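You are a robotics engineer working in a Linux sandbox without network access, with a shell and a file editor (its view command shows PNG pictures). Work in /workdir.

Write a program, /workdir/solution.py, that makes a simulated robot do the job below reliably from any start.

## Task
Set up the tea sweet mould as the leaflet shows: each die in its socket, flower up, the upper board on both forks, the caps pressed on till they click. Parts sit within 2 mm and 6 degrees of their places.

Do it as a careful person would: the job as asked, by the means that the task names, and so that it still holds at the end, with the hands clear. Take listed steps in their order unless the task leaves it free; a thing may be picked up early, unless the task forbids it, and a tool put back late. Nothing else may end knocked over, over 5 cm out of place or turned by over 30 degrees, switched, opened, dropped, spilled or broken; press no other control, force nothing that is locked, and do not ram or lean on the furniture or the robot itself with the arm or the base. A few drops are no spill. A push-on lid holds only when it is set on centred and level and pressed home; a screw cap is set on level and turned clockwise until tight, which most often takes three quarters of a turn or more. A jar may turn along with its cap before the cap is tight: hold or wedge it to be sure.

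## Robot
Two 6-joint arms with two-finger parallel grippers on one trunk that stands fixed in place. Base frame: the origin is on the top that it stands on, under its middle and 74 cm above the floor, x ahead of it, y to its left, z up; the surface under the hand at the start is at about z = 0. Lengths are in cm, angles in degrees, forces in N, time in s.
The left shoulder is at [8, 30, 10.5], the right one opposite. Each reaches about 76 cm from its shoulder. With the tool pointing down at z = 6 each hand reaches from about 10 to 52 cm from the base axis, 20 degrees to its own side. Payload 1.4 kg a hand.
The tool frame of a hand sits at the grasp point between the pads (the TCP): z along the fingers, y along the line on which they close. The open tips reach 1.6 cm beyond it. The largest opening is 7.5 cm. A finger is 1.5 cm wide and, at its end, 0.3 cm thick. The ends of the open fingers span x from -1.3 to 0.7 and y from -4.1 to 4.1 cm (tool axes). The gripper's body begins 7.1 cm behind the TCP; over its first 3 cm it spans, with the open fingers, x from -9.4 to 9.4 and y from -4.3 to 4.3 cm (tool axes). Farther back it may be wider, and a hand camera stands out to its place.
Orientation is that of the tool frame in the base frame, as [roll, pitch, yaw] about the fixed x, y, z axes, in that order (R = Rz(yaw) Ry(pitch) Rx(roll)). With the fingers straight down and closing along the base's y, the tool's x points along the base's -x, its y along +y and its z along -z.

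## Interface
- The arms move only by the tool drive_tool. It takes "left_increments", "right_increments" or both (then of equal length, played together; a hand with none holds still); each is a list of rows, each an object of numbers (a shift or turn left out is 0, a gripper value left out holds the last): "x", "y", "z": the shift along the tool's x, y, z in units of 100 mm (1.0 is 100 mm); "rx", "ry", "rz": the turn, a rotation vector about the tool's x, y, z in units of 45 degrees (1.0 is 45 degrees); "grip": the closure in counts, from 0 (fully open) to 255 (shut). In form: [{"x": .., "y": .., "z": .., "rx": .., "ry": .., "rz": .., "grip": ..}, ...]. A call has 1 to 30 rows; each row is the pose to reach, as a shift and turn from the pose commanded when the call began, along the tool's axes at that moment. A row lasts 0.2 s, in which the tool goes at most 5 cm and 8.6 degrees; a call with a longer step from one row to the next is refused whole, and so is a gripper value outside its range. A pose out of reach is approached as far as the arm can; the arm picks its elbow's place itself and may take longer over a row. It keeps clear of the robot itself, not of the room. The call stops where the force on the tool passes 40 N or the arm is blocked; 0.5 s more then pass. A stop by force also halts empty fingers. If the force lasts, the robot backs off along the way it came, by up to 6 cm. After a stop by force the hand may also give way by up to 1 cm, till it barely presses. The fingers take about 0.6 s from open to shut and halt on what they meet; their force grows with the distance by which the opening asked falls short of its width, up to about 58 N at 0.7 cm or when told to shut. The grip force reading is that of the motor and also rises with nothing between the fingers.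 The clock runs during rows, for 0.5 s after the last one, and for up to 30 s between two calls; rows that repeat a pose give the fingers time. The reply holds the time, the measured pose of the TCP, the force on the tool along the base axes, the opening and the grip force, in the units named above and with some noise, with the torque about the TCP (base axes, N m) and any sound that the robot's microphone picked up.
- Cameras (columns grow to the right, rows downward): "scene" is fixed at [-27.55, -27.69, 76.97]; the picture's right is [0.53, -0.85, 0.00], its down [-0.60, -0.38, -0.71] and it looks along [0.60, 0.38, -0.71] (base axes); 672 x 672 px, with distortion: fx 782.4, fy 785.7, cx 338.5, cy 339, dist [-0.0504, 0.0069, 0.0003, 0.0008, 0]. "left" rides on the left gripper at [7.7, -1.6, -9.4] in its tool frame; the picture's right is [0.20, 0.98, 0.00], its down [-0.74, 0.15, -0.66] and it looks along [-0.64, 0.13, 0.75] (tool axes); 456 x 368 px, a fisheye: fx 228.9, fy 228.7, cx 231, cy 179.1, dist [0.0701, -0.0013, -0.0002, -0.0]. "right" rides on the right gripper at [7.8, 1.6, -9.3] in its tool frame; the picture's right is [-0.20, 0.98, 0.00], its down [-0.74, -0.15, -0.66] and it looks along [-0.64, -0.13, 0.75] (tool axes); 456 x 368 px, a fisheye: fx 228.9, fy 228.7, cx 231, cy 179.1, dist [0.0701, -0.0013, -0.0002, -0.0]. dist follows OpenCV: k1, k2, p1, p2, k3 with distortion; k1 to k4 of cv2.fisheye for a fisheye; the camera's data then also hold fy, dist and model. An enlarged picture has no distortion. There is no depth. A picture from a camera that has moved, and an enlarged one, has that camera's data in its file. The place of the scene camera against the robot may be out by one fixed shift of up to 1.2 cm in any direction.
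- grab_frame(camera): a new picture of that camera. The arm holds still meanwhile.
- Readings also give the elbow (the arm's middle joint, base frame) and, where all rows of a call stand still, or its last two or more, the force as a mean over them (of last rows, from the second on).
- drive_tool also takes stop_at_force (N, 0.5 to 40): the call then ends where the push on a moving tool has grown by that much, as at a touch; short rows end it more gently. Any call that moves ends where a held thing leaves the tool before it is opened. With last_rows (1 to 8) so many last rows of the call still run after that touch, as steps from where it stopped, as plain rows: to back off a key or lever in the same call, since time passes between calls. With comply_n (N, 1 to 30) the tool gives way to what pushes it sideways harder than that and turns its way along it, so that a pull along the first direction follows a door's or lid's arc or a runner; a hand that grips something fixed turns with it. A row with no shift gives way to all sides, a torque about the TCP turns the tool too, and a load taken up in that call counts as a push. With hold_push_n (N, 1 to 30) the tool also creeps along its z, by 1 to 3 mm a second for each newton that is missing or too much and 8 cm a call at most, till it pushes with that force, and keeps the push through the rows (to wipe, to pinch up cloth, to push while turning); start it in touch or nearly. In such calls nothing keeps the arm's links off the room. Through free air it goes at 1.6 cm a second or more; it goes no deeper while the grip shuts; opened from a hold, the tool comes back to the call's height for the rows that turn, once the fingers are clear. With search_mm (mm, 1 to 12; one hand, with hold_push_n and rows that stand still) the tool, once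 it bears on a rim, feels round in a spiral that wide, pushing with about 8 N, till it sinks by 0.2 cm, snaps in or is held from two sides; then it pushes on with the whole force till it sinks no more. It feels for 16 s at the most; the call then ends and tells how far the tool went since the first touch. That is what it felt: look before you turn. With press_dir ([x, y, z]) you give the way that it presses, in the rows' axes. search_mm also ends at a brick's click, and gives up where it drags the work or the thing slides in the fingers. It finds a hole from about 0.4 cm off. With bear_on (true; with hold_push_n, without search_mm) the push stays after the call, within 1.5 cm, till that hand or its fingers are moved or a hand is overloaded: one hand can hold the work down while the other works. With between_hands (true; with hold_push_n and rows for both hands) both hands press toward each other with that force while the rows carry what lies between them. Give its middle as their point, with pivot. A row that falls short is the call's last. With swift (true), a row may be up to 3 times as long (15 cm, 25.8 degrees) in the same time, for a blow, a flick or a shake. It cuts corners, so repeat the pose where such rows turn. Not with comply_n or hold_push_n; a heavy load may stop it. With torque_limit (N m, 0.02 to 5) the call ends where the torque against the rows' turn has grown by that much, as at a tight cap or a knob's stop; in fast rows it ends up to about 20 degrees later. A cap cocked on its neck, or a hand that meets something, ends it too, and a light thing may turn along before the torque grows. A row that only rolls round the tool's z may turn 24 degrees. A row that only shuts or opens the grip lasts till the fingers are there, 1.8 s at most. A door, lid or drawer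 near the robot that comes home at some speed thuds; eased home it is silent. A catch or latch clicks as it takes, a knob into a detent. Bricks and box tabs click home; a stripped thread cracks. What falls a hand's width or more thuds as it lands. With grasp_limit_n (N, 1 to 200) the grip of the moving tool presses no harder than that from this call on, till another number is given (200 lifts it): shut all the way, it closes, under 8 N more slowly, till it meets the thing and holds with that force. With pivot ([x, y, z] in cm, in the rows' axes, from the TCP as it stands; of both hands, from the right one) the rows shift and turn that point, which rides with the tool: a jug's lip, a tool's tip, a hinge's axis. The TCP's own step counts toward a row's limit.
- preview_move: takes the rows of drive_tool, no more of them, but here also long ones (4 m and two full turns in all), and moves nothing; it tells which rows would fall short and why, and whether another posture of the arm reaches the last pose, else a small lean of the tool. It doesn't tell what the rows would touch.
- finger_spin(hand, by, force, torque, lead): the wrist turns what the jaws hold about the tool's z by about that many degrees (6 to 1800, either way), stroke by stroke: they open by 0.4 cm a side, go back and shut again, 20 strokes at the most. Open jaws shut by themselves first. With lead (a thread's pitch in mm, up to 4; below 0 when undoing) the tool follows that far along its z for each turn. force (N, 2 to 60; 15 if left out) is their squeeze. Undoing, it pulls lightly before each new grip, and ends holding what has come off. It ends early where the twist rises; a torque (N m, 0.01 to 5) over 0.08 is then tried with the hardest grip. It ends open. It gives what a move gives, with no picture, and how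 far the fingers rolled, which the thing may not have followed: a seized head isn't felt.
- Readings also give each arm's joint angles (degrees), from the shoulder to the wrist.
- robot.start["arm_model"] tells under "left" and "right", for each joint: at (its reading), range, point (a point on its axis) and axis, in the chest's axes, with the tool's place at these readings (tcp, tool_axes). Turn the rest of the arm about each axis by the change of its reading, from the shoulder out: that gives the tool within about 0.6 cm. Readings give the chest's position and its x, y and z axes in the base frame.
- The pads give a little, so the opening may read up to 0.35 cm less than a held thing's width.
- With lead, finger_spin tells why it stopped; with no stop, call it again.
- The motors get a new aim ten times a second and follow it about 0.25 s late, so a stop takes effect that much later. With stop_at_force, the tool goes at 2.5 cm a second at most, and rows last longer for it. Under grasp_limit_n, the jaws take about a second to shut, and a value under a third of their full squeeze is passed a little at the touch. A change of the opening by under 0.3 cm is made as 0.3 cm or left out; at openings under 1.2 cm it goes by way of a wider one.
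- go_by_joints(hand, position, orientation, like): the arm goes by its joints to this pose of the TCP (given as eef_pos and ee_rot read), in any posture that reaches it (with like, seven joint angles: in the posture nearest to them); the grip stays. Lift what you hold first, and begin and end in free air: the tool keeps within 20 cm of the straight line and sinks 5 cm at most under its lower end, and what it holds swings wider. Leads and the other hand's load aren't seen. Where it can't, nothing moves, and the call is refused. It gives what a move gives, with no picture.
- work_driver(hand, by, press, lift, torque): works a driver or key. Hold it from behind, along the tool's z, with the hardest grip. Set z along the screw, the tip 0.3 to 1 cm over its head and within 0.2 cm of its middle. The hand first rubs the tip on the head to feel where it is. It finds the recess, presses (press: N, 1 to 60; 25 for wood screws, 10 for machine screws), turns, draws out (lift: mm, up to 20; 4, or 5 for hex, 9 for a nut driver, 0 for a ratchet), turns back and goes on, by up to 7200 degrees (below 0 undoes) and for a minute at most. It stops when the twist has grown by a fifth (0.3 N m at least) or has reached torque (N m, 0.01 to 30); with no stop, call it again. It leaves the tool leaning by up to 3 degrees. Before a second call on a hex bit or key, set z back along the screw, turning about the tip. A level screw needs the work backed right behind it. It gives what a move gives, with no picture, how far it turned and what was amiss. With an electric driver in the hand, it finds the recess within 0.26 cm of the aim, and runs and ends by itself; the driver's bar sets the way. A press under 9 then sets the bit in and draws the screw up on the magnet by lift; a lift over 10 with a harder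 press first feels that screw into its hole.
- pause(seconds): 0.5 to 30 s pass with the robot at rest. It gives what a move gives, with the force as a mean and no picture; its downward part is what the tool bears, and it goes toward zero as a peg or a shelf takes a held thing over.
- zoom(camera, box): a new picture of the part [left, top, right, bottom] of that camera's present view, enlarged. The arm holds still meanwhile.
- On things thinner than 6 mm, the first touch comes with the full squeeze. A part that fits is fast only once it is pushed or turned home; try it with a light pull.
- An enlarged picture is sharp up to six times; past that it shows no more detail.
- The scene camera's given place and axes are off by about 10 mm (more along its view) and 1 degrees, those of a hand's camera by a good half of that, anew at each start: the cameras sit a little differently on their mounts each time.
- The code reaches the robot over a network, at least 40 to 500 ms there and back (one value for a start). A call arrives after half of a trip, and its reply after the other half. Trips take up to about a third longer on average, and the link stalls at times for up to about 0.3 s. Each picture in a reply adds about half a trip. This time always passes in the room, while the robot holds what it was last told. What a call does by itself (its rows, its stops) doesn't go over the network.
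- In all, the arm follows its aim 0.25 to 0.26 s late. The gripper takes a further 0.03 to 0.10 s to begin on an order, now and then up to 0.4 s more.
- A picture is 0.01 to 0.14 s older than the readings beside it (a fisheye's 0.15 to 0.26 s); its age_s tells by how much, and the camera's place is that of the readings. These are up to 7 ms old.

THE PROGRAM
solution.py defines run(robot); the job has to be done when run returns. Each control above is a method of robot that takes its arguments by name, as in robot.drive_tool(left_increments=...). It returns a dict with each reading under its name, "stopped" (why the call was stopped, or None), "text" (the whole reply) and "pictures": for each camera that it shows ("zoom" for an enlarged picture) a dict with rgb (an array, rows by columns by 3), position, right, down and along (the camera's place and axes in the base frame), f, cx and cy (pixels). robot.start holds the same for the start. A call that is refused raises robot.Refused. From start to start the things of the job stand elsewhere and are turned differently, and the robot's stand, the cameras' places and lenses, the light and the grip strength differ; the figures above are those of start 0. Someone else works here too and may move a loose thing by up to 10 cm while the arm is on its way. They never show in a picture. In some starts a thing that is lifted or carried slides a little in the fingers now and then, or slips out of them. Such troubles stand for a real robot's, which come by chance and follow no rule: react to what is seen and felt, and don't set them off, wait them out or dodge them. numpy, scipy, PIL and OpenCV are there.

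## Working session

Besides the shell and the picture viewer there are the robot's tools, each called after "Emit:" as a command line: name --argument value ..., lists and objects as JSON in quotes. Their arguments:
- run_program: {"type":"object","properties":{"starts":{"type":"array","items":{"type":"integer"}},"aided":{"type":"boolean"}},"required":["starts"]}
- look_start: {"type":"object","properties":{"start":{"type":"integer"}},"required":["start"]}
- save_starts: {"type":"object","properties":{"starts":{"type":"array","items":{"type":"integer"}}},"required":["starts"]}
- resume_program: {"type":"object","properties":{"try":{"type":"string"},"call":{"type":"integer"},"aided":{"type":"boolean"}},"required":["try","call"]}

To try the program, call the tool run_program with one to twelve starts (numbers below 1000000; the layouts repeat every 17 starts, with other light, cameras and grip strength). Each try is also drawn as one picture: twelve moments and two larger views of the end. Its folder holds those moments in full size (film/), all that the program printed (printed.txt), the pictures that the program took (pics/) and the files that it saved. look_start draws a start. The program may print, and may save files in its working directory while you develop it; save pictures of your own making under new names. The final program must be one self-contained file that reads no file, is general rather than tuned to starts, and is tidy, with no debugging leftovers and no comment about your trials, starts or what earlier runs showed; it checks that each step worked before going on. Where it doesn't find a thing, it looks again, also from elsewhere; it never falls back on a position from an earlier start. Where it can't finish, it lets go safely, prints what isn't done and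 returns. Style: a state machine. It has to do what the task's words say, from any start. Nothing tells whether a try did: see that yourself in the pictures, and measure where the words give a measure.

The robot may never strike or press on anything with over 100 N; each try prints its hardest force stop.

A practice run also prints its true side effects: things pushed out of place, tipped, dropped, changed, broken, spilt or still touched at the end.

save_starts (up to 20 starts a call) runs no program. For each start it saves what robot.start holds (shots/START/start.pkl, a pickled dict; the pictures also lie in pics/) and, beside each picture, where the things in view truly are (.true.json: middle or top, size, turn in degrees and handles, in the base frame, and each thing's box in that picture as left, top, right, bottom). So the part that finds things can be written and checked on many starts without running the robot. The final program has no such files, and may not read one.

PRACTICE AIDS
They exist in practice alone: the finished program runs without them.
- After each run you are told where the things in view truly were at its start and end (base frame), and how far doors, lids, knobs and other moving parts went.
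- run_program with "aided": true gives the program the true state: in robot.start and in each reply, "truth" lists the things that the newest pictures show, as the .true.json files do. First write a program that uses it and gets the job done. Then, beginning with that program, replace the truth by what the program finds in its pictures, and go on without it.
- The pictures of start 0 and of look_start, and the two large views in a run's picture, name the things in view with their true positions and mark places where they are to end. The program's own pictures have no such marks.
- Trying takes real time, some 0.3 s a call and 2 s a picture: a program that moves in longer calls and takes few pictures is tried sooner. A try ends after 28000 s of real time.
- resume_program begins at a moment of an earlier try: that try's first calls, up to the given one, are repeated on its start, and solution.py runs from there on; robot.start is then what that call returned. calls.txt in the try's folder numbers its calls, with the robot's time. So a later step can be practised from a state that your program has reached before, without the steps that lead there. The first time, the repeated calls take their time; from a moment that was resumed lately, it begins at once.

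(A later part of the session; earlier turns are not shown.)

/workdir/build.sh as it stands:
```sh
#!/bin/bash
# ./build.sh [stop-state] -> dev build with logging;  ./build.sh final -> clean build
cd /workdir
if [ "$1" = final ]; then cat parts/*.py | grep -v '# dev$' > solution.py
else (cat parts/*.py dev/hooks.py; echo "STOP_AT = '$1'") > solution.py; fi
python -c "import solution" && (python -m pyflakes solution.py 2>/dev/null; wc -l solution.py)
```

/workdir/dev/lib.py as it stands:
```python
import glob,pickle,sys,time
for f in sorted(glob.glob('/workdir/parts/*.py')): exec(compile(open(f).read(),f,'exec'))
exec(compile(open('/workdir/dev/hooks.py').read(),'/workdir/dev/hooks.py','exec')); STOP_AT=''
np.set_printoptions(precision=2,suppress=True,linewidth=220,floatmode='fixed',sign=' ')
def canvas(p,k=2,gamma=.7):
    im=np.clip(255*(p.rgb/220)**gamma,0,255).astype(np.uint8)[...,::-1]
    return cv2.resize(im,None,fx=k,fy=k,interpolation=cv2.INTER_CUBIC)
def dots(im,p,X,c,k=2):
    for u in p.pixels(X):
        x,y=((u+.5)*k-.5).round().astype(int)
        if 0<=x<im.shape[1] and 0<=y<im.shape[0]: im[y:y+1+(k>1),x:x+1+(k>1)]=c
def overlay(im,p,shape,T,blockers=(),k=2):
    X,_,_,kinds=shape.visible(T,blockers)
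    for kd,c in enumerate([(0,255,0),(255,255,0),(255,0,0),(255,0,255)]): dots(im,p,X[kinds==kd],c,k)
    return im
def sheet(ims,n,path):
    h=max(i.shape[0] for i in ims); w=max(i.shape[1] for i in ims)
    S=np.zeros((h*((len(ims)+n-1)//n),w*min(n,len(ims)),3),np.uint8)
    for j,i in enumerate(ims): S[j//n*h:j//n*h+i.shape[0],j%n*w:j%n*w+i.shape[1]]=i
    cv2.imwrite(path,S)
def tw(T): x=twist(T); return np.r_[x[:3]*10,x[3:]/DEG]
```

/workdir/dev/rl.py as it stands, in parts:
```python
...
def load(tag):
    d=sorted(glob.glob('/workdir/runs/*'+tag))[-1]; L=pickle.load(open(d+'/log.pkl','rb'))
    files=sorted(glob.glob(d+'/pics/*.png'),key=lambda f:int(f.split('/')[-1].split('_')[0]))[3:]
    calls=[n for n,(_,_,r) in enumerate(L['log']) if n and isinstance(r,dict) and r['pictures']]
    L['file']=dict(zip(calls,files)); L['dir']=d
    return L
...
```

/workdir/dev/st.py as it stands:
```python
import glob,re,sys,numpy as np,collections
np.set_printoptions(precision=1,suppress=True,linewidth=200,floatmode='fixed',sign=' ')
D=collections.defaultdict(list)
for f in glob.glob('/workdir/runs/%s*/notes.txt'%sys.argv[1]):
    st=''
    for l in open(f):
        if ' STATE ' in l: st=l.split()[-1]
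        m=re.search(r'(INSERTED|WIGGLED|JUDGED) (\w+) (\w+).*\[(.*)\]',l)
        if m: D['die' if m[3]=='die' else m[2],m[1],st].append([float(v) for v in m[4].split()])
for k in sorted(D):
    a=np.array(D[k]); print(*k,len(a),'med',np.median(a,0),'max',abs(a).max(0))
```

Emit:
run_program --starts '[0,1,2,3,4,5,6,10,12,14]' --aided true

```text
start 0: the program ran to its end; ended at 895 s after 550 calls; force stops 0; side effects: none; picture: runs/025_start0/film.png
truly, at the start (base frame, cm): lower die board middle [36.4, 7.1, 4.3], turned -102.0 degrees; square sweet die middle [51.2, 18.8, 2.0], turned 46.0 degrees; oval sweet die middle [31.9, 42.2, 2.0], turned -160.0 degrees; hexagonal sweet die middle [48.1, 42.9, 2.0], turned -21.0 degrees; diamond sweet die middle [46.9, 10.8, 2.0], turned 26.0 degrees; upper cup board middle [19.7, 16.1, 1.2], turned 61.0 degrees; spacer fork middle [16.2, -25.1, 0.8], turned -48.0 degrees; spacer fork middle [13.9, -11.3, 0.8], turned 168.0 degrees; red post cap middle [29.0, -18.8, 1.1], turned 150.0 degrees; red post cap middle [25.1, -7.0, 1.1], turned -135.0 degrees; sweet mould leaflet middle [64.8, 2.7, 13.3], turned -106.0 degrees
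truly, at the end (base frame, cm): lower die board middle [36.5, 7.1, 4.3], turned -102.0 degrees; round sweet die middle [38.3, 16.5, 4.6], turned -169.0 degrees; square sweet die middle [37.4, 11.8, 4.6], turned 78.0 degrees; oval sweet die middle [36.4, 7.2, 4.6], turned 78.0 degrees; hexagonal sweet die middle [35.5, 2.4, 4.6], turned -102.0 degrees; diamond sweet die middle [34.5, -2.3, 4.6], turned 78.0 degrees; upper cup board middle [36.5, 7.1, 6.4], turned -101.0 degrees; spacer fork middle [39.7, 22.7, 4.4], turned 79.0 degrees; spacer fork middle [33.3, -8.4, 4.4], turned -101.0 degrees; red post cap middle [33.6, -6.9, 8.7], turned 120.0 degrees; red post cap middle [39.3, 21.1, 8.7], turned -39.0 degrees

start 1: the program ran to its end; ended at 822 s after 530 calls; force stops 0; side effects: none; picture: runs/025_start1/film.png
truly, at the start (base frame, cm): lower die board middle [40.0, -19.6, 4.3], turned 126.0 degrees; round sweet die middle [9.7, 4.8, 2.0], turned -161.0 degrees; square sweet die middle [35.5, 4.9, 2.0], turned -86.0 degrees; oval sweet die middle [13.6, -4.1, 2.0], turned 2.0 degrees; hexagonal sweet die middle [26.5, 3.5, 2.0], turned -131.0 degrees; diamond sweet die middle [22.4, -4.8, 2.0], turned 106.0 degrees; upper cup board middle [29.6, -25.9, 1.2], turned -53.0 degrees; spacer fork middle [20.7, -30.5, 0.8], turned 180.0 degrees; spacer fork middle [60.3, -54.5, 0.8], turned -80.0 degrees; red post cap middle [26.1, -52.7, 1.1], turned -106.0 degrees; red post cap middle [21.1, -50.2, 1.1], turned 30.0 degrees; sweet mould leaflet middle [61.4, -20.5, 13.3], turned -53.0 degrees
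truly, at the end (base frame, cm): lower die board middle [40.0, -19.6, 4.3], turned 126.0 degrees; round sweet die middle [45.6, -27.4, 4.6], turned 171.0 degrees; square sweet die middle [42.8, -23.5, 4.6], turned -54.0 degrees; oval sweet die middle [40.0, -19.6, 4.6], turned -54.0 degrees; hexagonal sweet die middle [37.2, -15.7, 4.6], turned -174.0 degrees; diamond sweet die middle [34.4, -11.8, 4.6], turned 126.0 degrees; upper cup board middle [40.0, -19.6, 6.4], turned 126.0 degrees; spacer fork middle [30.7, -6.7, 4.4], turned 126.0 degrees; spacer fork middle [49.2, -32.5, 4.4], turned -55.0 degrees; red post cap middle [31.6, -8.0, 8.7], turned -20.0 degrees; red post cap middle [48.3, -31.2, 8.7], turned 92.0 degrees

start 2: the program ran to its end; ended at 997 s after 596 calls; force stops 0; side effects: none; picture: runs/025_start2/film.png
truly, at the start (base frame, cm): lower die board middle [34.6, -15.1, 4.3], turned -94.0 degrees; round sweet die middle [44.3, 8.8, 2.0], turned 80.0 degrees; square sweet die middle [33.9, 17.4, 2.0], turned -168.0 degrees; oval sweet die middle [55.4, 11.3, 2.0], turned -41.0 degrees; hexagonal sweet die middle [9.4, 7.0, 2.0], turned 163.0 degrees; diamond sweet die middle [12.0, 14.5, 2.0], turned -91.0 degrees; upper cup board middle [26.3, -11.2, 1.2], turned -94.0 degrees; spacer fork middle [41.4, -18.3, 0.8], turned -93.0 degrees; spacer fork middle [36.7, -38.3, 0.8], turned -63.0 degrees; red post cap middle [18.9, -15.7, 1.1], turned 172.0 degrees; red post cap middle [40.9, -31.5, 1.1], turned 59.0 degrees; sweet mould leaflet middle [63.5, -14.6, 13.3], turned -96.0 degrees
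truly, at the end (base frame, cm): lower die board middle [34.5, -15.1, 4.3], turned -95.0 degrees; round sweet die middle [35.3, -5.5, 4.6], turned 40.0 degrees; square sweet die middle [34.9, -10.3, 4.6], turned 85.0 degrees; oval sweet die middle [34.5, -15.1, 4.6], turned -96.0 degrees; hexagonal sweet die middle [34.1, -19.9, 4.6], turned -95.0 degrees; diamond sweet die middle [33.7, -24.7, 4.6], turned 85.0 degrees; upper cup board middle [34.5, -15.1, 6.4], turned -95.0 degrees; spacer fork middle [35.9, 0.7, 4.4], turned 84.0 degrees; spacer fork middle [33.2, -30.9, 4.4], turned -95.0 degrees; red post cap middle [33.3, -29.4, 8.7], turned 134.0 degrees; red post cap middle [35.8, -0.9, 8.7], turned 90.0 degrees

start 3: the program ran to its end; ended at 555 s after 266 calls; force stops 0; side effects: none; picture: runs/025_start3/film.png
truly, at the start (base frame, cm): lower die board middle [39.3, -3.4, 4.3], turned -87.0 degrees; round sweet die middle [30.8, 9.6, 2.0], turned 167.0 degrees; square sweet die middle [49.4, 15.3, 2.0], turned 165.0 degrees; oval sweet die middle [51.0, -2.5, 2.0], turned 13.0 degrees; hexagonal sweet die middle [57.7, 17.7, 2.0], turned -178.0 degrees; diamond sweet die middle [21.4, 17.1, 2.0], turned 162.0 degrees; upper cup board middle [15.4, -4.8, 1.2], turned -82.0 degrees; spacer fork middle [47.1, -29.7, 0.8], turned -77.0 degrees; spacer fork middle [34.1, -33.5, 0.8], turned 35.0 degrees; red post cap middle [27.9, -1.8, 1.1], turned -73.0 degrees; red post cap middle [29.6, -15.1, 1.1], turned 54.0 degrees; sweet mould leaflet middle [65.5, -9.0, 13.3], turned -91.0 degrees
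truly, at the end (base frame, cm): lower die board middle [39.3, -3.4, 4.3], turned -87.0 degrees; round sweet die middle [38.8, 6.1, 4.6], turned 161.0 degrees; square sweet die middle [39.1, 1.4, 4.6], turned -177.0 degrees; oval sweet die middle [39.4, -3.4, 4.6], turned 93.0 degrees; hexagonal sweet die middle [39.6, -8.2, 4.6], turned 153.0 degrees; diamond sweet die middle [31.8, 6.7, 1.2], turned 8.0 degrees; upper cup board middle [15.4, -4.8, 1.2], turned -82.0 degrees; spacer fork middle [47.1, -29.7, 0.8], turned -77.0 degrees; spacer fork middle [34.1, -33.5, 0.8], turned 35.0 degrees; red post cap middle [27.9, -1.8, 1.1], turned -73.0 degrees; red post cap middle [29.6, -15.1, 1.1], turned 54.0 degrees
Giving up: the diamond die can't be reached.
Not done: the diamond die is not in its place.
Not done: the upper board is not in its place.
Not done: the fork by the diamond die is not in its place.
Not done: the cap by the diamond die is not in its place.
Not done: the fork by the round die is not in its place.
Not done: the cap by the round die is not in its place.

start 4: the program ran to its end; ended at 781 s after 520 calls; force stops 0; side effects: none; picture: runs/025_start4/film.png
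truly, at the start (base frame, cm): lower die board middle [36.4, 0.8, 4.3], turned -100.0 degrees; round sweet die middle [7.0, 16.4, 2.0], turned 130.0 degrees; square sweet die middle [33.3, 38.3, 2.0], turned 87.0 degrees; oval sweet die middle [51.7, 16.1, 2.0], turned -147.0 degrees; hexagonal sweet die middle [12.4, 4.7, 2.0], turned -74.0 degrees; diamond sweet die middle [16.1, -7.7, 2.0], turned 112.0 degrees; upper cup board middle [23.4, -0.9, 1.2], turned -85.0 degrees; spacer fork middle [26.5, -39.5, 0.8], turned 9.0 degrees; spacer fork middle [41.6, -24.2, 0.8], turned -88.0 degrees; red post cap middle [47.2, -34.8, 1.1], turned -19.0 degrees; red post cap middle [12.7, -17.2, 1.1], turned 98.0 degrees; sweet mould leaflet middle [61.9, -9.2, 13.3], turned -84.0 degrees
truly, at the end (base frame, cm): lower die board middle [36.4, 0.8, 4.3], turned -100.0 degrees; round sweet die middle [38.1, 10.3, 4.6], turned 170.0 degrees; square sweet die middle [37.2, 5.5, 4.6], turned 80.0 degrees; oval sweet die middle [36.4, 0.8, 4.6], turned -100.0 degrees; hexagonal sweet die middle [35.6, -3.9, 4.6], turned -40.0 degrees; diamond sweet die middle [34.8, -8.6, 4.6], turned 80.0 degrees; upper cup board middle [36.4, 0.8, 6.4], turned -100.0 degrees; spacer fork middle [39.2, 16.5, 4.4], turned 81.0 degrees; spacer fork middle [33.7, -14.8, 4.4], turned -100.0 degrees; red post cap middle [34.0, -13.3, 8.7], turned -26.0 degrees; red post cap middle [38.9, 14.9, 8.7], turned -62.0 degrees

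start 5: the program ran to its end; ended at 870 s after 609 calls; force stops 0; side effects: none; picture: runs/025_start5/film.png
truly, at the start (base frame, cm): lower die board middle [39.3, 5.1, 4.3], turned -84.0 degrees; round sweet die middle [56.3, 40.2, 2.0], turned -41.0 degrees; square sweet die middle [29.4, 48.6, 2.0], turned -42.0 degrees; oval sweet die middle [40.1, 39.6, 2.0], turned -57.0 degrees; hexagonal sweet die middle [32.1, 41.0, 2.0], turned -97.0 degrees; diamond sweet die middle [30.0, 32.4, 2.0], turned -13.0 degrees; upper cup board middle [26.6, 10.5, 1.2], turned -101.0 degrees; spacer fork middle [14.5, -20.4, 0.8], turned -34.0 degrees; spacer fork middle [23.1, -23.7, 0.8], turned 46.0 degrees; red post cap middle [24.5, -11.5, 1.1], turned -139.0 degrees; red post cap middle [33.0, -18.3, 1.1], turned 3.0 degrees; sweet mould leaflet middle [63.5, 5.9, 13.3], turned -101.0 degrees
truly, at the end (base frame, cm): lower die board middle [39.3, 5.1, 4.3], turned -84.0 degrees; round sweet die middle [38.2, 14.6, 4.6], turned -106.0 degrees; square sweet die middle [38.7, 9.9, 4.6], turned 7.0 degrees; oval sweet die middle [39.3, 5.1, 4.6], turned -84.0 degrees; hexagonal sweet die middle [39.9, 0.3, 4.6], turned -143.0 degrees; diamond sweet die middle [40.4, -4.5, 4.6], turned -84.0 degrees; upper cup board middle [39.3, 5.1, 6.4], turned -83.0 degrees; spacer fork middle [37.5, 20.8, 4.4], turned 97.0 degrees; spacer fork middle [41.1, -10.7, 4.4], turned -84.0 degrees; red post cap middle [37.7, 19.3, 8.7], turned -89.0 degrees; red post cap middle [40.9, -9.1, 8.7], turned 7.0 degrees

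start 6: the program ran to its end; ended at 655 s after 506 calls; force stops 0; side effects: none; picture: runs/025_start6/film.png
truly, at the start (base frame, cm): lower die board middle [40.9, 14.8, 4.3], turned -120.0 degrees; round sweet die middle [69.4, 31.5, 2.0], turned 46.0 degrees; square sweet die middle [43.8, 45.9, 2.0], turned -162.0 degrees; oval sweet die middle [52.4, 49.6, 2.0], turned 146.0 degrees; hexagonal sweet die middle [56.9, 30.0, 2.0], turned 163.0 degrees; diamond sweet die middle [45.4, 2.0, 2.0], turned 85.0 degrees; upper cup board middle [25.3, 30.3, 1.2], turned -98.0 degrees; spacer fork middle [42.8, -7.4, 0.8], turned 130.0 degrees; spacer fork middle [15.9, 4.0, 0.8], turned -54.0 degrees; red post cap middle [14.5, -18.3, 1.1], turned 31.0 degrees; red post cap middle [36.1, -17.6, 1.1], turned -40.0 degrees; sweet mould leaflet middle [65.5, 0.0, 13.3], turned -119.0 degrees
truly, at the end (base frame, cm): lower die board middle [40.9, 14.9, 4.3], turned -119.0 degrees; round sweet die middle [45.6, 23.2, 4.6], turned -5.0 degrees; square sweet die middle [43.2, 19.1, 4.6], turned 151.0 degrees; oval sweet die middle [40.9, 14.8, 4.6], turned 61.0 degrees; hexagonal sweet die middle [38.5, 10.7, 4.6], turned 121.0 degrees; diamond sweet die middle [36.2, 6.5, 4.6], turned 61.0 degrees; upper cup board middle [40.9, 14.9, 6.4], turned -119.0 degrees; spacer fork middle [48.7, 28.7, 4.4], turned 60.0 degrees; spacer fork middle [33.1, 1.0, 4.4], turned -119.0 degrees; red post cap middle [47.9, 27.3, 8.7], turned 106.0 degrees; red post cap middle [33.9, 2.4, 8.7], turned -6.0 degrees

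start 10: the program ran to its end; ended at 823 s after 554 calls; force stops 1, the hardest at 42 N; side effects: none; picture: runs/025_start10/film.png
truly, at the start (base frame, cm): lower die board middle [44.9, 9.1, 4.3], turned 84.0 degrees; round sweet die middle [37.8, 35.9, 2.0], turned 177.0 degrees; square sweet die middle [24.8, 45.7, 2.0], turned 67.0 degrees; oval sweet die middle [40.5, 44.2, 2.0], turned 70.0 degrees; hexagonal sweet die middle [50.8, 31.9, 2.0], turned 103.0 degrees; diamond sweet die middle [18.0, 13.7, 2.0], turned -170.0 degrees; upper cup board middle [30.8, 14.8, 1.2], turned -98.0 degrees; spacer fork middle [32.9, -27.3, 0.8], turned -72.0 degrees; spacer fork middle [33.6, -12.1, 0.8], turned -80.0 degrees; red post cap middle [14.6, -15.2, 1.1], turned -132.0 degrees; red post cap middle [53.3, -10.3, 1.1], turned -23.0 degrees; sweet mould leaflet middle [69.5, 12.5, 13.3], turned -106.0 degrees
truly, at the end (base frame, cm): lower die board middle [44.8, 9.2, 4.3], turned 85.0 degrees; round sweet die middle [43.9, -0.4, 4.6], turned 150.0 degrees; square sweet die middle [44.4, 4.4, 4.6], turned -5.0 degrees; oval sweet die middle [44.8, 9.2, 4.6], turned 85.0 degrees; hexagonal sweet die middle [45.3, 14.0, 4.6], turned 145.0 degrees; diamond sweet die middle [45.7, 18.8, 4.6], turned -96.0 degrees; upper cup board middle [44.8, 9.2, 6.4], turned 85.0 degrees; spacer fork middle [46.4, 25.0, 4.4], turned 84.0 degrees; spacer fork middle [43.3, -6.9, 4.4], turned -96.0 degrees; red post cap middle [46.2, 23.4, 8.7], turned -15.0 degrees; red post cap middle [53.3, -10.3, 1.1], turned -23.0 degrees
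Not done: the fork by the round die is not in its place.
Not done: the cap by the round die is not in its place.

start 12: the program ran to its end; ended at 919 s after 659 calls; force stops 0; side effects: none; picture: runs/025_start12/film.png
truly, at the start (base frame, cm): lower die board middle [40.1, 22.5, 4.3], turned -82.0 degrees; round sweet die middle [13.8, 41.2, 2.0], turned 172.0 degrees; square sweet die middle [9.4, 16.6, 2.0], turned 75.0 degrees; oval sweet die middle [36.3, 44.7, 2.0], turned -24.0 degrees; hexagonal sweet die middle [25.7, 42.3, 2.0], turned 67.0 degrees; diamond sweet die middle [16.2, 22.9, 2.0], turned -75.0 degrees; upper cup board middle [27.5, 20.7, 1.2], turned -93.0 degrees; spacer fork middle [40.0, -22.4, 0.8], turned 102.0 degrees; spacer fork middle [16.4, 0.6, 0.8], turned 70.0 degrees; red post cap middle [27.2, -10.8, 1.1], turned 171.0 degrees; red post cap middle [14.6, -18.4, 1.1], turned 38.0 degrees
truly, at the end (base frame, cm): lower die board middle [40.1, 22.5, 4.3], turned -82.0 degrees; round sweet die middle [38.7, 32.0, 4.6], turned 143.0 degrees; square sweet die middle [39.4, 27.3, 4.6], turned -172.0 degrees; oval sweet die middle [40.1, 22.5, 4.6], turned -82.0 degrees; hexagonal sweet die middle [40.8, 17.8, 4.6], turned 38.0 degrees; diamond sweet die middle [41.5, 13.0, 4.6], turned 98.0 degrees; upper cup board middle [40.1, 22.5, 6.4], turned -82.0 degrees; spacer fork middle [42.4, 6.8, 4.4], turned -82.0 degrees; spacer fork middle [37.8, 38.2, 4.4], turned 99.0 degrees; red post cap middle [38.0, 36.7, 8.7], turned -115.0 degrees; red post cap middle [42.2, 8.4, 8.7], turned 153.0 degrees

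start 14: the program ran to its end; ended at 672 s after 533 calls; force stops 0; side effects: none; picture: runs/025_start14/film.png
truly, at the start (base frame, cm): lower die board middle [37.0, -22.0, 4.3], turned -52.0 degrees; round sweet die middle [14.3, -14.9, 2.0], turned -103.0 degrees; square sweet die middle [39.6, -9.7, 2.0], turned -7.0 degrees; oval sweet die middle [23.3, 9.5, 2.0], turned -30.0 degrees; hexagonal sweet die middle [11.8, -4.3, 2.0], turned -12.0 degrees; diamond sweet die middle [21.3, -22.1, 2.0], turned 25.0 degrees; upper cup board middle [22.4, -41.8, 1.2], turned 21.0 degrees; spacer fork middle [54.6, -30.4, 0.8], turned -84.0 degrees; spacer fork middle [49.9, -20.9, 0.8], turned -146.0 degrees; red post cap middle [47.0, -41.1, 1.1], turned -141.0 degrees; red post cap middle [69.3, -36.8, 1.1], turned -143.0 degrees; sweet mould leaflet middle [62.2, -9.9, 13.3], turned -55.0 degrees
truly, at the end (base frame, cm): lower die board middle [37.0, -22.0, 4.3], turned -52.0 degrees; round sweet die middle [31.0, -14.5, 4.6], turned 174.0 degrees; square sweet die middle [34.0, -18.3, 4.6], turned 38.0 degrees; oval sweet die middle [37.0, -22.0, 4.6], turned -52.0 degrees; hexagonal sweet die middle [40.0, -25.8, 4.6], turned -112.0 degrees; diamond sweet die middle [43.0, -29.5, 4.6], turned 128.0 degrees; upper cup board middle [37.0, -22.0, 6.4], turned -52.0 degrees; spacer fork middle [46.8, -34.5, 4.4], turned -52.0 degrees; spacer fork middle [27.1, -9.6, 4.4], turned 129.0 degrees; red post cap middle [28.1, -10.8, 8.7], turned -41.0 degrees; red post cap middle [45.9, -33.2, 8.7], turned 95.0 degrees
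```

```bash
cd /workdir && ./build.sh; ./s 025 | cut -c1-260; for s in 0 1 2 3 4 5 6 10 12 14; do echo "== $s"; ./n $s | grep -E 'DROPPED|PLAN|identify' | grep -A4 DROPPED | cut -c1-120; done; python dev/st.py 025 | grep fork
```

```text
2231 solution.py
025_start0 550 895s END cpu 73.77 wall 890.01 | tbl 1 wig 0 ins 10 mov 4 gone 0 press [] OK
      276 the fork 2 is not where it was | 486 let go in practice 
025_start1 530 822s END cpu 75.32 wall 916.24 | tbl 0 wig 0 ins 10 mov 4 gone 0 press [] OK
      340 the upper board is not where it was | 359 let go in practice 
025_start2 596 997s END cpu 70.53 wall 973.62 | tbl 1 wig 3 ins 10 mov 4 gone 0 press [] OK
      270 stopped in row 5 (right hand): the held thing left the tool; the comm | 429 let go in practice 
025_start3 266 555s END cpu 116.01 wall 575.53 | tbl 0 wig 2 ins 4 mov 3 gone 0 press [] FAILED
      133 let go in practice | 217 the diamond die can't be reached | 222 the diamond die can't be reached | 226 the diamond die can't be reached | 231 the diamond die can't be reached | 234 the diamond die can't be reached ...14
025_start4 520 781s END cpu 61.68 wall 807.16 | tbl 1 wig 0 ins 10 mov 1 gone 0 press [] OK
      420 let go in practice 
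025_start5 609 870s END cpu 82.42 wall 926.77 | tbl 2 wig 0 ins 10 mov 0 gone 0 press [] OK
      102 let go in practice 
025_start6 506 655s END cpu 66.68 wall 795.10 | tbl 1 wig 2 ins 10 mov 9 gone 0 press [] OK
      343 let go in practice 
025_start10 554 823s END cpu 108.04 wall 900.30 | tbl 2 wig 1 ins 9 mov 4 gone 0 press [] FAILED
      167 let go in practice | 223 the hexagonal die is not where it was | 335 the fork 2 is not where it was | 534 stopped in row 4 (left hand): the force on the tool passed its limit  
025_start12 659 919s END cpu 109.14 wall 989.45 | tbl 5 wig 0 ins 10 mov 6 gone 0 press [] OK
      169 let go in practice | 236 the square die doesn't show in the fingers | 496 the fork by the diamond die is not in its place 
025_start14 533 672s END cpu 75.92 wall 821.05 | tbl 1 wig 1 ins 10 mov 10 gone 0 press [] OK
      418 let go in practice 
== 0
486 783s DROPPED cap 1 [33.1 8.0 12.6]
492 792s identify cap left rival 0 [33.4 4.1 0.0] 0.00 0.00 F267 q0.10 p0.00 e0 s23 [0.0 0.0 0.0 0.0 0.0 0.0]
493 792s identify cap left rival 0 [36.8 19.1 3.9] 148.24 90.00 F268 q0.20 p0.00 e2 s63 [-0.1 0.8 -4.2 14.3 0.0 0.0]
497 800s identify cap scene rival 0 [33.8 11.9 2.6] 0.00 0.00 F271 q0.10 p0.00 e11 s33 [-2.1 0.6 -0.1 0.0 0.0 -1.6]
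498 800s identify cap scene rival 0 [20.9 16.2 -0.0] 0.00 0.00 F272 q0.94 p0.00 e12 s48 [-0.5 -2.0 -0.8 0.0 -0.3 -2.4]
== 1
359 553s DROPPED upper board [28.9 -33.3 7.6]
365 562s identify upper right rival 0.20 [28.4 -33.2 -0.0] -56.84 0.00 F223 q0.98 p0.00 e110 s17 [3.2 -2.8 -0.3 0.4 -0.5
379 579s PLAN upper board right 5.13 upper board 0.09
460 702s PLAN cap 1 right 1.12 cap by the diamond die 10.00
490 755s PLAN cap 2 right 1.79 cap by the round die 15.00
== 2
429 748s DROPPED upper board [34.2 -15.4 12.7]
435 757s identify upper right rival 0.24 [23.8 -11.0 -0.0] -82.11 0.00 F259 q0.88 p0.00 e109 s11 [7.7 3.1 -0.2 2.2 -0.6 
450 781s PLAN upper board right 2.90 upper board 24.95
456 791s identify cap right rival 0 [30.8 -19.0 0.0] 0.00 0.00 F273 q0.00 p0.00 e0 s0 [11.2 1.7 -1.5 -1.6 -1.0 7.9]
528 884s PLAN cap 1 right 1.13 cap by the diamond die 5.01
== 3
133 243s DROPPED diamond die [33.2 4.1 12.8]
142 265s identify diamond left rival 0.37 [31.3 8.4 1.2] 144.87 90.00 F101 q0.95 p0.00 e17 s42 [-1.7 -4.8 0.4 -7.8 6.5 -
152 288s PLAN oval die right 4.02 oval die 24.99
182 337s PLAN hexagonal die left 4.44 hexagonal die 35.01
217 404s PLAN diamond die left inf diamond die 90.00
== 4
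420 614s DROPPED cap 2 [40.5 -19.3 11.6]
427 620s identify cap right rival 0 [46.7 -11.7 0.0] 0.00 0.00 F255 q0.95 p0.00 e12 s43 [2.4 0.1 -1.1 -0.4 -0.5 1.6]
428 620s identify cap right rival 0 [36.5 -11.4 0.0] 0.00 0.00 F256 q0.00 p0.00 e0 s0 [0.0 0.0 0.0 0.0 0.0 0.0]
440 648s PLAN cap 2 right 1.76 cap by the diamond die 15.00
446 655s identify cap right rival 0 [33.5 -11.1 0.0] 0.00 0.00 F266 q0.00 p0.00 e0 s0 [0.0 0.0 0.0 0.0 0.0 0.0]
== 5
102 159s DROPPED square die [46.8 38.3 11.2]
109 167s identify square left rival 0.36 [51.7 33.6 1.3] 165.00 90.00 F94 q0.95 p0.00 e18 s39 [4.8 0.0 1.8 -0.1 -12.6 -0
117 183s PLAN oval die left 0.41 oval die 10.00
145 222s PLAN hexagonal die left 0.87 hexagonal die 14.99
179 266s PLAN round die left 1.54 round die 20.00
== 6
343 455s DROPPED upper board [41.4 17.5 13.3]
349 462s identify upper left rival 0.26 [31.1 22.4 -0.0] -113.68 0.00 F193 q0.79 p0.00 e111 s10 [-4.0 -0.1 -0.8 -0.5 -1.
362 473s PLAN upper board left 3.20 upper board 4.89
369 487s identify cap left rival 0 [37.1 14.4 0.0] 0.00 0.00 F205 q0.31 p0.00 e1 s58 [1.4 -2.3 0.1 0.0 0.0 -0.8]
433 547s PLAN cap 2 right 1.80 cap by the diamond die 15.00
== 10
167 235s DROPPED hexagonal die [52.2 21.0 13.3]
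173 246s identify hexagonal left rival 0.29 [59.6 21.2 1.5] 120.00 90.00 F107 q0.90 p0.00 e14 s46 [-2.6 2.4 1.8 5.8 3.2 
186 269s PLAN round die left 1.73 round die 20.01
191 274s identify cap left rival 0 [43.9 25.6 0.0] 0.00 0.00 F116 q0.00 p0.00 e0 s0 [3.4 -0.0 0.3 0.5 -0.6 -3.4]
217 304s PLAN hexagonal die left 18.77 table 50.00
== 12
169 235s DROPPED square die [14.6 16.0 9.5]
176 244s identify square left rival 0.50 [7.3 19.9 1.3] 15.00 90.00 F123 q0.92 p0.00 e10 s55 [-5.3 0.2 -0.7 -0.2 12.4 0.
177 244s identify cap left rival 0 [35.9 35.5 0.0] 0.00 0.00 F124 q0.00 p0.00 e0 s0 [0.9 0.5 0.2 -0.0 0.0 0.4]
178 244s identify cap left rival 0 [25.0 6.2 0.0] 0.00 0.00 F125 q0.00 p0.00 e0 s0 [4.3 1.5 -0.3 -0.1 0.8 -27.2]
179 244s identify cap left rival 0 [40.4 7.5 0.0] 0.00 0.00 F126 q0.00 p0.00 e0 s0 [0.0 0.0 0.0 0.0 0.0 0.0]
== 14
418 482s DROPPED cap 1 [45.5 -33.7 12.2]
424 492s identify cap right rival 0 [59.8 -42.5 1.3] -63.53 90.00 F244 q0.63 p0.00 e4 s38 [-0.3 12.0 9.3 -53.1 -0.3 -0.1
440 528s identify cap right rival 0 [28.3 -16.9 2.6] 0.00 0.00 F253 q0.06 p0.00 e11 s41 [-1.9 -1.2 -0.2 0.0 -0.0 -3.5]
441 528s identify cap right rival 0 [24.7 -13.0 3.6] 0.00 0.00 F254 q0.07 p0.00 e11 s44 [-0.7 2.6 -0.1 -0.1 -0.0 5.5]
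442 528s identify cap right rival 0 [34.3 -22.6 2.6] 0.00 0.00 F255 q0.10 p0.00 e4 s36 [-2.6 -1.0 -0.3 0.1 -0.0 2.2]
fork INSERTED insert 18 med [ 0.7 -0.2  0.3 -0.1  0.0  0.1] max [ 2.2  0.7  1.6  0.4  0.4  0.5]
fork JUDGED inspect 66 med [ 0.4 -0.1  0.1  0.1 -0.1  0.0] max [ 3.8  0.7  0.1  0.5  0.3  1.0]
fork JUDGED release 18 med [ 0.5 -0.2  0.4  0.1 -0.2  0.0] max [ 1.6  0.8  1.1  0.6  0.5  0.7]
```

```bash
cd /workdir && ./n 10 | grep -E "JUDGED fork|INSERTED|sunk|SETB|PLAN|WIGG|MOVED|PRESSED|REPLY" | tail -42 | cut -c1-150
```

```text
323 484s INSERTED fork by the round die [0.7 -0.1 0.5 0.0 -0.3 -0.2]
329 492s JUDGED fork by the round die True 0.68 [1.0 -0.1 0.8 0.2 -0.5 -0.3]
329 492s PLAN fork 2 right 8.31 table 0.05
335 503s SETBACK the fork 2 is not where it was
339 511s PLAN fork 2 right 9.21 table 15.02
364 551s PLAN fork 2 left 2.25 fork by the diamond die 0.01
391 591s sunk fork by the diamond die [4.2 1.1 42.2 -0.0 -0.2 0.0]
394 593s sunk fork by the diamond die [3.1 0.3 32.3 0.1 0.1 0.0]
397 597s sunk fork by the diamond die [1.4 0.5 8.9 -0.0 0.0 0.0]
400 599s INSERTED fork by the diamond die [0.9 -0.4 -0.1 -0.1 0.1 0.1]
406 606s JUDGED fork by the diamond die True 0.40 [0.6 -0.3 0.4 -0.2 0.1 0.1]
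415 621s JUDGED fork by the round die True 0.11 [0.2 0.2 0.1 0.1 -0.1 -0.3]
422 632s JUDGED fork by the diamond die True 0.51 [0.7 -0.2 0.1 -0.1 0.1 0.1]
422 632s PLAN upper board left 1.88 upper board 14.94
444 675s   MOVED lower board
471 690s sunk upper board [0.1 0.1 26.4 0.1 -0.1 0.0]
476 693s   MOVED lower board
478 693s sunk upper board [-0.2 -0.2 19.8 -0.0 0.3 -0.1]
485 698s INSERTED upper board [0.1 -0.2 0.4 -0.4 0.0 -0.1]
500 721s JUDGED fork by the round die True 0.07 [-0.1 0.0 0.1 0.1 -0.1 -0.4]
506 734s JUDGED fork by the diamond die True 0.42 [0.6 -0.1 0.1 -0.1 0.1 -0.0]
506 734s PLAN cap 2 left 2.11 cap by the diamond die 20.00
531 772s INSERTED cap by the diamond die [0.4 -1.1 1.0 -0.3 0.3 0.3]
532 776s REPLY {'heard': 'snap'}
532 776s PRESSED 14 True
534 778s REPLY {'stopped': 'stopped in row 4 (left hand): the force on the tool passed its limit at 42 N (the readings are from after the stop); the c
534 778s SETBACK stopped in row 4 (left hand): the force on the tool passed its limit at 42 N (the readings are from after the stop); the commanded po
535 780s REPLY {'stops so far': '1, the hardest at 42 N'}
536 782s REPLY {'stops so far': '1, the hardest at 42 N'}
537 784s REPLY {'stops so far': '1, the hardest at 42 N'}
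538 786s REPLY {'stops so far': '1, the hardest at 42 N'}
539 787s REPLY {'stops so far': '1, the hardest at 42 N'}
540 792s REPLY {'stops so far': '1, the hardest at 42 N'}
541 792s REPLY {'stops so far': '1, the hardest at 42 N'}
542 799s REPLY {'stops so far': '1, the hardest at 42 N'}
543 803s REPLY {'stops so far': '1, the hardest at 42 N'}
546 803s JUDGED fork by the round die True 2.73 [3.8 0.1 0.1 0.1 -0.1 -0.2]
547 810s REPLY {'stops so far': '1, the hardest at 42 N'}
548 814s REPLY {'stops so far': '1, the hardest at 42 N'}
549 818s REPLY {'stops so far': '1, the hardest at 42 N'}
552 818s JUDGED fork by the diamond die True 0.50 [0.7 -0.2 0.1 -0.1 0.1 0.2]
554 823s REPLY {'stops so far': '1, the hardest at 42 N'}
```

```bash
cd /workdir && python - <<'EOF'
import pickle
L=pickle.load(open('runs/025_start10/log.pkl','rb'))['log']; h='left'
for i in range(526,541):
    nm,k,r=L[i]
    if h+'_eef_pos' in r and nm not in('zoom','grab_frame'):
        rows=k.get(h+'_increments',[])
        print(i,nm,len(rows),r['time'],r[h+'_eef_pos'],r[h+'_ee_rot'],r[h+'_finger_gap'],r[h+'_grasp_force'],r[h+'_contact_force'],r.get('heard'),[x.get('grip') for x in rows if 'grip' in x], r[h+'_joint angles'])
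    if i in (530,532,533,534,535,536,541):
        for t in r.get('truth',[]) if isinstance(r.get('truth'),list) else []:
            if any(w in str(t.get('name')) for w in ('fork','lower','cap')): print('     ',{a:b for a,b in t.items() if a not in('box','size','handles')})
print(L[534][2]['text'][:900])
EOF
```

```text
526 drive_tool 6 769.5 [46.1, 23.32, 11.66] [179.3, 23.1, 160.7] 2.46 59.3 [-0.1, -0.8, 0.7] None [] [9.1, 17.8, 0.0, 86.3, 53.0, 86.8, -9.4]
529 drive_tool 9 772.5 [46.2, 23.21, 10.14] [179.3, 23.3, 160.8] 2.46 59.0 [1.7, -1.0, 2.0] None [] [9.2, 18.0, 0.0, 89.6, 49.3, 86.8, -9.1]
      {'name': 'lower die board', 'centre': [44.8, 9.2, 4.3], 'yaw': 85.0, 'tilt': 0, 'foot_top_z': [0.0, 8.7]}
      {'name': 'spacer fork', 'centre': [46.3, 25.0, 4.4], 'yaw': 84.0, 'tilt': 0, 'foot_top_z': [3.6, 5.2]}
      {'name': 'spacer fork', 'centre': [43.3, -6.6, 4.4], 'yaw': -96.0, 'tilt': 0, 'foot_top_z': [3.6, 5.2]}
      {'name': 'red post cap', 'centre': [46.2, 23.4, 8.8], 'yaw': -16.0, 'tilt': 0, 'foot_top_z': [7.8, 9.9]}
      {'name': 'red post cap', 'centre': [53.3, -10.3, 1.1], 'yaw': -23.0, 'tilt': 0, 'foot_top_z': [0.0, 2.1]}
532 drive_tool 9 775.5 [46.09, 23.17, 9.89] [179.4, 22.8, 160.9] 2.46 59.5 [-3.4, 0.5, 5.0] snap [] [9.3, 18.3, 0.0, 89.6, 49.5, 86.8, -9.0]
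      {'name': 'lower die board', 'centre': [44.8, 9.2, 4.3], 'yaw': 85.0, 'tilt': 0, 'foot_top_z': [0.0, 8.7]}
      {'name': 'spacer fork', 'centre': [46.3, 25.0, 4.4], 'yaw': 84.0, 'tilt': 0, 'foot_top_z': [3.6, 5.2]}
      {'name': 'spacer fork', 'centre': [43.3, -6.6, 4.4], 'yaw': -96.0, 'tilt': 0, 'foot_top_z': [3.6, 5.2]}
      {'name': 'red post cap', 'centre': [46.2, 23.4, 8.7], 'yaw': -15.0, 'tilt': 0, 'foot_top_z': [7.7, 9.8]}
      {'name': 'red post cap', 'centre': [53.3, -10.3, 1.1], 'yaw': -23.0, 'tilt': 0, 'foot_top_z': [0.0, 2.1]}
533 drive_tool 2 776.5 [46.15, 23.18, 9.99] [179.4, 23.0, 160.9] 2.46 59.5 [-0.9, -0.1, 1.7] None [] [9.3, 18.2, 0.0, 89.5, 49.5, 86.8, -9.0]
      {'name': 'lower die board', 'centre': [44.8, 9.2, 4.3], 'yaw': 85.0, 'tilt': 0, 'foot_top_z': [0.0, 8.7]}
      {'name': 'spacer fork', 'centre': [46.3, 25.0, 4.4], 'yaw': 84.0, 'tilt': 0, 'foot_top_z': [3.6, 5.2]}
      {'name': 'spacer fork', 'centre': [43.3, -6.6, 4.4], 'yaw': -96.0, 'tilt': 0, 'foot_top_z': [3.6, 5.2]}
      {'name': 'red post cap', 'centre': [46.2, 23.4, 8.7], 'yaw': -15.0, 'tilt': 0, 'foot_top_z': [7.7, 9.8]}
      {'name': 'red post cap', 'centre': [53.3, -10.3, 1.1], 'yaw': -23.0, 'tilt': 0, 'foot_top_z': [0.0, 2.1]}
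534 drive_tool 4 778.3 [46.22, 23.26, 10.45] [179.2, 23.6, 161.0] 3.3 0.1 [1.0, -0.1, 0.5] None [165, 141, 141, 141] [9.2, 17.7, 0.0, 89.3, 49.6, 86.9, -9.0]
      {'name': 'lower die board', 'centre': [44.8, 9.2, 4.3], 'yaw': 85.0, 'tilt': 0, 'foot_top_z': [0.0, 8.7]}
      {'name': 'spacer fork', 'centre': [46.4, 25.0, 4.4], 'yaw': 84.0, 'tilt': 0, 'foot_top_z': [3.6, 5.2]}
      {'name': 'spacer fork', 'centre': [43.3, -6.9, 4.4], 'yaw': -96.0, 'tilt': 0, 'foot_top_z': [3.6, 5.2]}
      {'name': 'red post cap', 'centre': [46.2, 23.4, 8.7], 'yaw': -15.0, 'tilt': 1, 'foot_top_z': [7.6, 9.8]}
      {'name': 'red post cap', 'centre': [53.3, -10.3, 1.1], 'yaw': -23.0, 'tilt': 0, 'foot_top_z': [0.0, 2.1]}
535 pause 0 780.4 [46.22, 23.26, 10.45] [179.2, 23.6, 161.0] 3.3 0.1 [-0.4, -0.5, 0.9] None [] [9.2, 17.7, 0.0, 89.3, 49.6, 86.9, -9.0]
      {'name': 'lower die board', 'centre': [44.8, 9.2, 4.3], 'yaw': 85.0, 'tilt': 0, 'foot_top_z': [0.0, 8.7]}
      {'name': 'spacer fork', 'centre': [46.4, 25.0, 4.4], 'yaw': 84.0, 'tilt': 0, 'foot_top_z': [3.6, 5.2]}
      {'name': 'spacer fork', 'centre': [43.3, -6.9, 4.4], 'yaw': -96.0, 'tilt': 0, 'foot_top_z': [3.6, 5.2]}
      {'name': 'red post cap', 'centre': [46.2, 23.4, 8.7], 'yaw': -15.0, 'tilt': 1, 'foot_top_z': [7.6, 9.8]}
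      {'name': 'red post cap', 'centre': [53.3, -10.3, 1.1], 'yaw': -23.0, 'tilt': 0, 'foot_top_z': [0.0, 2.1]}
536 drive_tool 2 781.6 [46.16, 23.25, 10.36] [179.2, 23.5, 161.0] 3.92 0.0 [0.0, 0.3, 0.5] None [122, 122] [9.2, 17.7, 0.0, 89.4, 49.6, 86.9, -9.0]
      {'name': 'lower die board', 'centre': [44.8, 9.2, 4.3], 'yaw': 85.0, 'tilt': 0, 'foot_top_z': [0.0, 8.7]}
      {'name': 'spacer fork', 'centre': [46.4, 25.0, 4.4], 'yaw': 84.0, 'tilt': 0, 'foot_top_z': [3.6, 5.2]}
      {'name': 'spacer fork', 'centre': [43.3, -6.9, 4.4], 'yaw': -96.0, 'tilt': 0, 'foot_top_z': [3.6, 5.2]}
      {'name': 'red post cap', 'centre': [46.2, 23.4, 8.7], 'yaw': -15.0, 'tilt': 1, 'foot_top_z': [7.6, 9.8]}
      {'name': 'red post cap', 'centre': [53.3, -10.3, 1.1], 'yaw': -23.0, 'tilt': 0, 'foot_top_z': [0.0, 2.1]}
537 drive_tool 7 783.6 [46.08, 23.28, 12.8] [179.3, 23.1, 161.0] 3.92 0.2 [-1.9, 0.5, -0.6] None [] [9.2, 17.8, 0.0, 83.7, 55.6, 86.9, -9.0]
538 drive_tool 7 785.7 [45.99, 23.34, 15.24] [179.4, 22.6, 161.1] 3.92 0.0 [-0.9, 0.4, -0.3] None [] [9.2, 18.6, 0.0, 76.9, 62.1, 86.9, -9.0]
539 drive_tool 2 786.9 [45.99, 23.34, 15.39] [179.4, 22.5, 161.1] 7.5 0.1 [-1.7, 0.5, -0.8] None [0, 0] [9.1, 18.8, 0.0, 76.4, 62.6, 86.9, -9.0]
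540 drive_tool 20 791.5 [16.13, 47.45, 22.94] [179.3, 24.0, -120.5] 7.5 0.1 [0.9, 0.5, 0.2] None [] [-59.3, -22.0, 0.0, 98.1, 79.9, 90.8, 0.2]
time: 778.3
left_eef_pos: [46.22, 23.26, 10.45]
left_ee_rot: [179.2, 23.6, 161.0]
left_contact_force: [1.0, -0.1, 0.5]
left_mean force: [0.76, 0.01, 3.28]
left_moment: [0.02, -0.03, 0.03]
left_finger_gap: 3.3
left_grasp_force: 0.1
left_joint angles: [9.2, 17.7, 0.0, 89.3, 49.6, 86.9, -9.0]
left_elbow: [15.9, 28.41, 35.69]
right_eef_pos: [16.14, -47.43, 22.99]
right_ee_rot: [-179.8, 23.9, 120.3]
right_contact_force: [0.1, 1.3, -0.5]
right_mean force: [0.6, -0.23, 0.79]
right_moment: [-0.04, -0.02, 0.03]
right_finger_gap: 4.2
right_grasp_force: 0.0
right_joint angles: [-59.7, -22.0, 0.0, 97.9, 80.1, 90.2, 0.0]
right_elbow: [1.99, -23.21, 35.0]
left joints allow a turn about the tool's z of: [110.0, -130.0]
chest position: [0.0, -0.01, 10.5]
chest axes: [[1.0, 0.0, 0.0], [0.0, 1.0, 0.0], [0.0, 0.0, 1.0]]
stops so far: 1, the hardest at 42 N
stopped in row 4 (left hand): the force on the too
```

```bash
cd /workdir/dev && head -32 fake.py; cat why.py; cd ..; for d in runs/02[235]*; do grep -E "PLAN|in hand" $d/notes.txt | grep -A1 "PLAN cap" | grep "in hand" | sed 's/.*in hand//' | tr '\n' ' '; echo; done | head -30 | tail -12
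```

```text
"""fake.py N [N..] : run the state machine with perfect sight and a kinematic robot. N>=100: layout N%100 mirrored/jittered; option topple=KIND:REST"""
from lib import *
import json,collections
from lib import _Rec
def layout(i):
    out={}
    for f in glob.glob('/workdir/shots/%d/pics/*.true.json'%(i%100))+glob.glob('/workdir/dev/layouts/%d.json'%(i%100)):
        for t in json.load(open(f))['things']:
            kind=next(k for k in SHAPES if k in t['name']); out[kind,round(t['centre'][0]),round(t['centre'][1])]=(kind,flat_pose(*t['centre'][:2],t['yaw']*DEG))
    return list(out.values())
class Fake:
    class Refused(Exception): pass
    def __init__(s,i):
        s.start=pickle.load(open('../shots/%d/start.pkl'%(i%100),'rb')); s.T={h:read_pose(s.start,h) for h in HANDS}; s.g={h:7.5 for h in HANDS}; s.t=0
    def reply(s):
        r={'stopped':None,'text':'','time':s.t}
        for h in HANDS: r.update({h+'_eef_pos':s.T[h][:3,3],h+'_ee_rot':Rotation.from_matrix(s.T[h][:3,:3]).as_euler('xyz',True),h+'_finger_gap':s.g[h]})
        return r
    def pause(s,seconds): return s.reply()
    def go_by_joints(s,**k): return s.reply()
    def drive_tool(s,**k):
        (h,rows),=k.items(); h=h.split('_')[0]; T0=s.T[h]; assert 0<len(rows)<=30,len(rows); s.t+=1+.2*len(rows)
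        for row in rows:
            T=T0@from_twist(np.array([row[a] for a in ('x','y','z','rx','ry','rz')])*np.repeat((10,45*DEG),3)); d=twist(inv(s.T[h])@T)
            assert norm(d[:3])<5 and norm(d[3:])<8.6*DEG,d; s.T[h]=T
            if 'grip' in row: s.g[h]=DEV['job'].move.width if row['grip']==255 else 7.5*(1-row['grip']/255)
        r=s.reply()
        if 'STATE press' in DEV['lines'][-1]: r['heard']='snap'
        return r
class V:
    def __init__(s,c): s.camera=c; s.frame=c+' camera'
def scan(w,view,near=None):
from fake import *
import fake
def setup(i):
    fake.LAY=layout(i); j=Job(Fake(i)); DEV['job']=j; j.world.scan(None); return j,j.world
if __name__=='__main__':
  for a in sys.argv[1:]:
    i,name=a.split(':'); j,w=setup(int(i)); th=next(t for t in w.things if t.name.startswith(name)); sh=th.shape
    tools,widths,costs=(np.array(c) for c in zip(*sh.grasps)); G=(w.pose(th)@sh.symmetries[:,None]@tools).reshape(-1,4,4); gaps=np.tile(np.minimum(widths+PICK_SPARE,OPEN),len(sh.symmetries))
    print(a,w.pose(th)[:3,3])
    for h in HANDS:
        sp=Space(w,h,th); rows=[]
        q0=w.belief.joints(h,G); q1=w.belief.joints(h,shift(z=HOVER)@G); room=np.minimum(joint_room(h,q0),joint_room(h,q1))/DEG
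        for k in np.flatnonzero((room>-14)&(G[:,2,2]<-.3)):
            c0,c1=(np.min(sp._clearances(q[k][None],gaps[k:k+1])) for q in (q0,q1)); rows.append((min(room[k]/10,c0,c1),room[k],c0,c1,np.arccos(-G[k,2,2])/DEG,*q0[k]/DEG))
        for r in sorted(rows)[::-1][:4]: print(' ',h,np.array(r[1:]))
 [-1.1 -0.2 -1.1 -0.1 0.1 -0.4]  [0.5 -0.0 -1.8 0.2 -0.1 -0.4] 
 [-0.7 0.3 -1.2 0.1 0.2 0.1]  [-1.3 -0.1 -1.5 -0.0 -0.3 0.0] 
 [-1.0 -0.1 -1.9 0.2 -0.1 -0.3]  [-0.4 0.5 -1.2 0.1 0.2 -0.1]  [-0.6 0.4 -0.5 0.2 0.1 -0.2] 
 [0.1 -0.1 -1.1 0.5 0.1 -0.0]  [0.6 -0.2 -1.0 -0.1 0.2 -0.1] 
 [-0.8 0.3 -1.8 -0.1 -0.3 0.1] 
 [-0.5 0.1 0.0 0.3 0.2 0.0]  [1.8 0.2 0.9 -0.1 0.2 -0.4] 
 [-1.7 -0.1 -1.7 0.0 -0.1 -0.2]  [0.8 -0.1 -0.9 0.1 -0.1 -0.2]  [-0.5 0.1 -1.2 0.1 5.0 -0.3]  [1.5 0.3 -1.6 0.3 -3.8 -0.1] 
 [0.2 -0.6 -0.6 -0.0 0.1 0.2]  [-1.7 -0.4 -0.4 0.2 1.1 0.1] 

 [-1.1 -0.2 -1.0 0.0 -0.1 -0.4]  [-1.1 -0.1 -1.0 0.0 0.0 0.0]  [-1.4 0.4 0.1 1.0 -0.4 0.4] 
 [-0.3 0.2 0.2 0.2 -0.1 -0.0]  [-0.6 -0.3 -0.4 0.3 -0.1 0.7] 
 [-1.8 -0.3 -1.7 0.3 -0.3 0.1]  [-0.7 0.4 -0.8 0.7 0.6 0.1] 
```

```bash
cd /workdir && python -c "
from PIL import Image; import numpy as np
f=['runs/025_start10/pics/531_zoom.png','runs/022_start48/pics/443_zoom.png','runs/023_start39/pics/357_zoom.png']
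Image.fromarray(np.hstack([np.array(Image.open(x).convert('RGB').resize((440,440))) for x in f])).save('/tmp/a.png')"
```

```text
Traceback (most recent call last):
  File "<string>", line 4, in <module>
    Image.fromarray(np.hstack([np.array(Image.open(x).convert('RGB').resize((440,440))) for x in f])).save('/tmp/a.png')
                                        ~~~~~~~~~~^^^
FileNotFoundError: [Errno 2] No such file or directory: 'runs/025_start10/pics/531_zoom.png'
```

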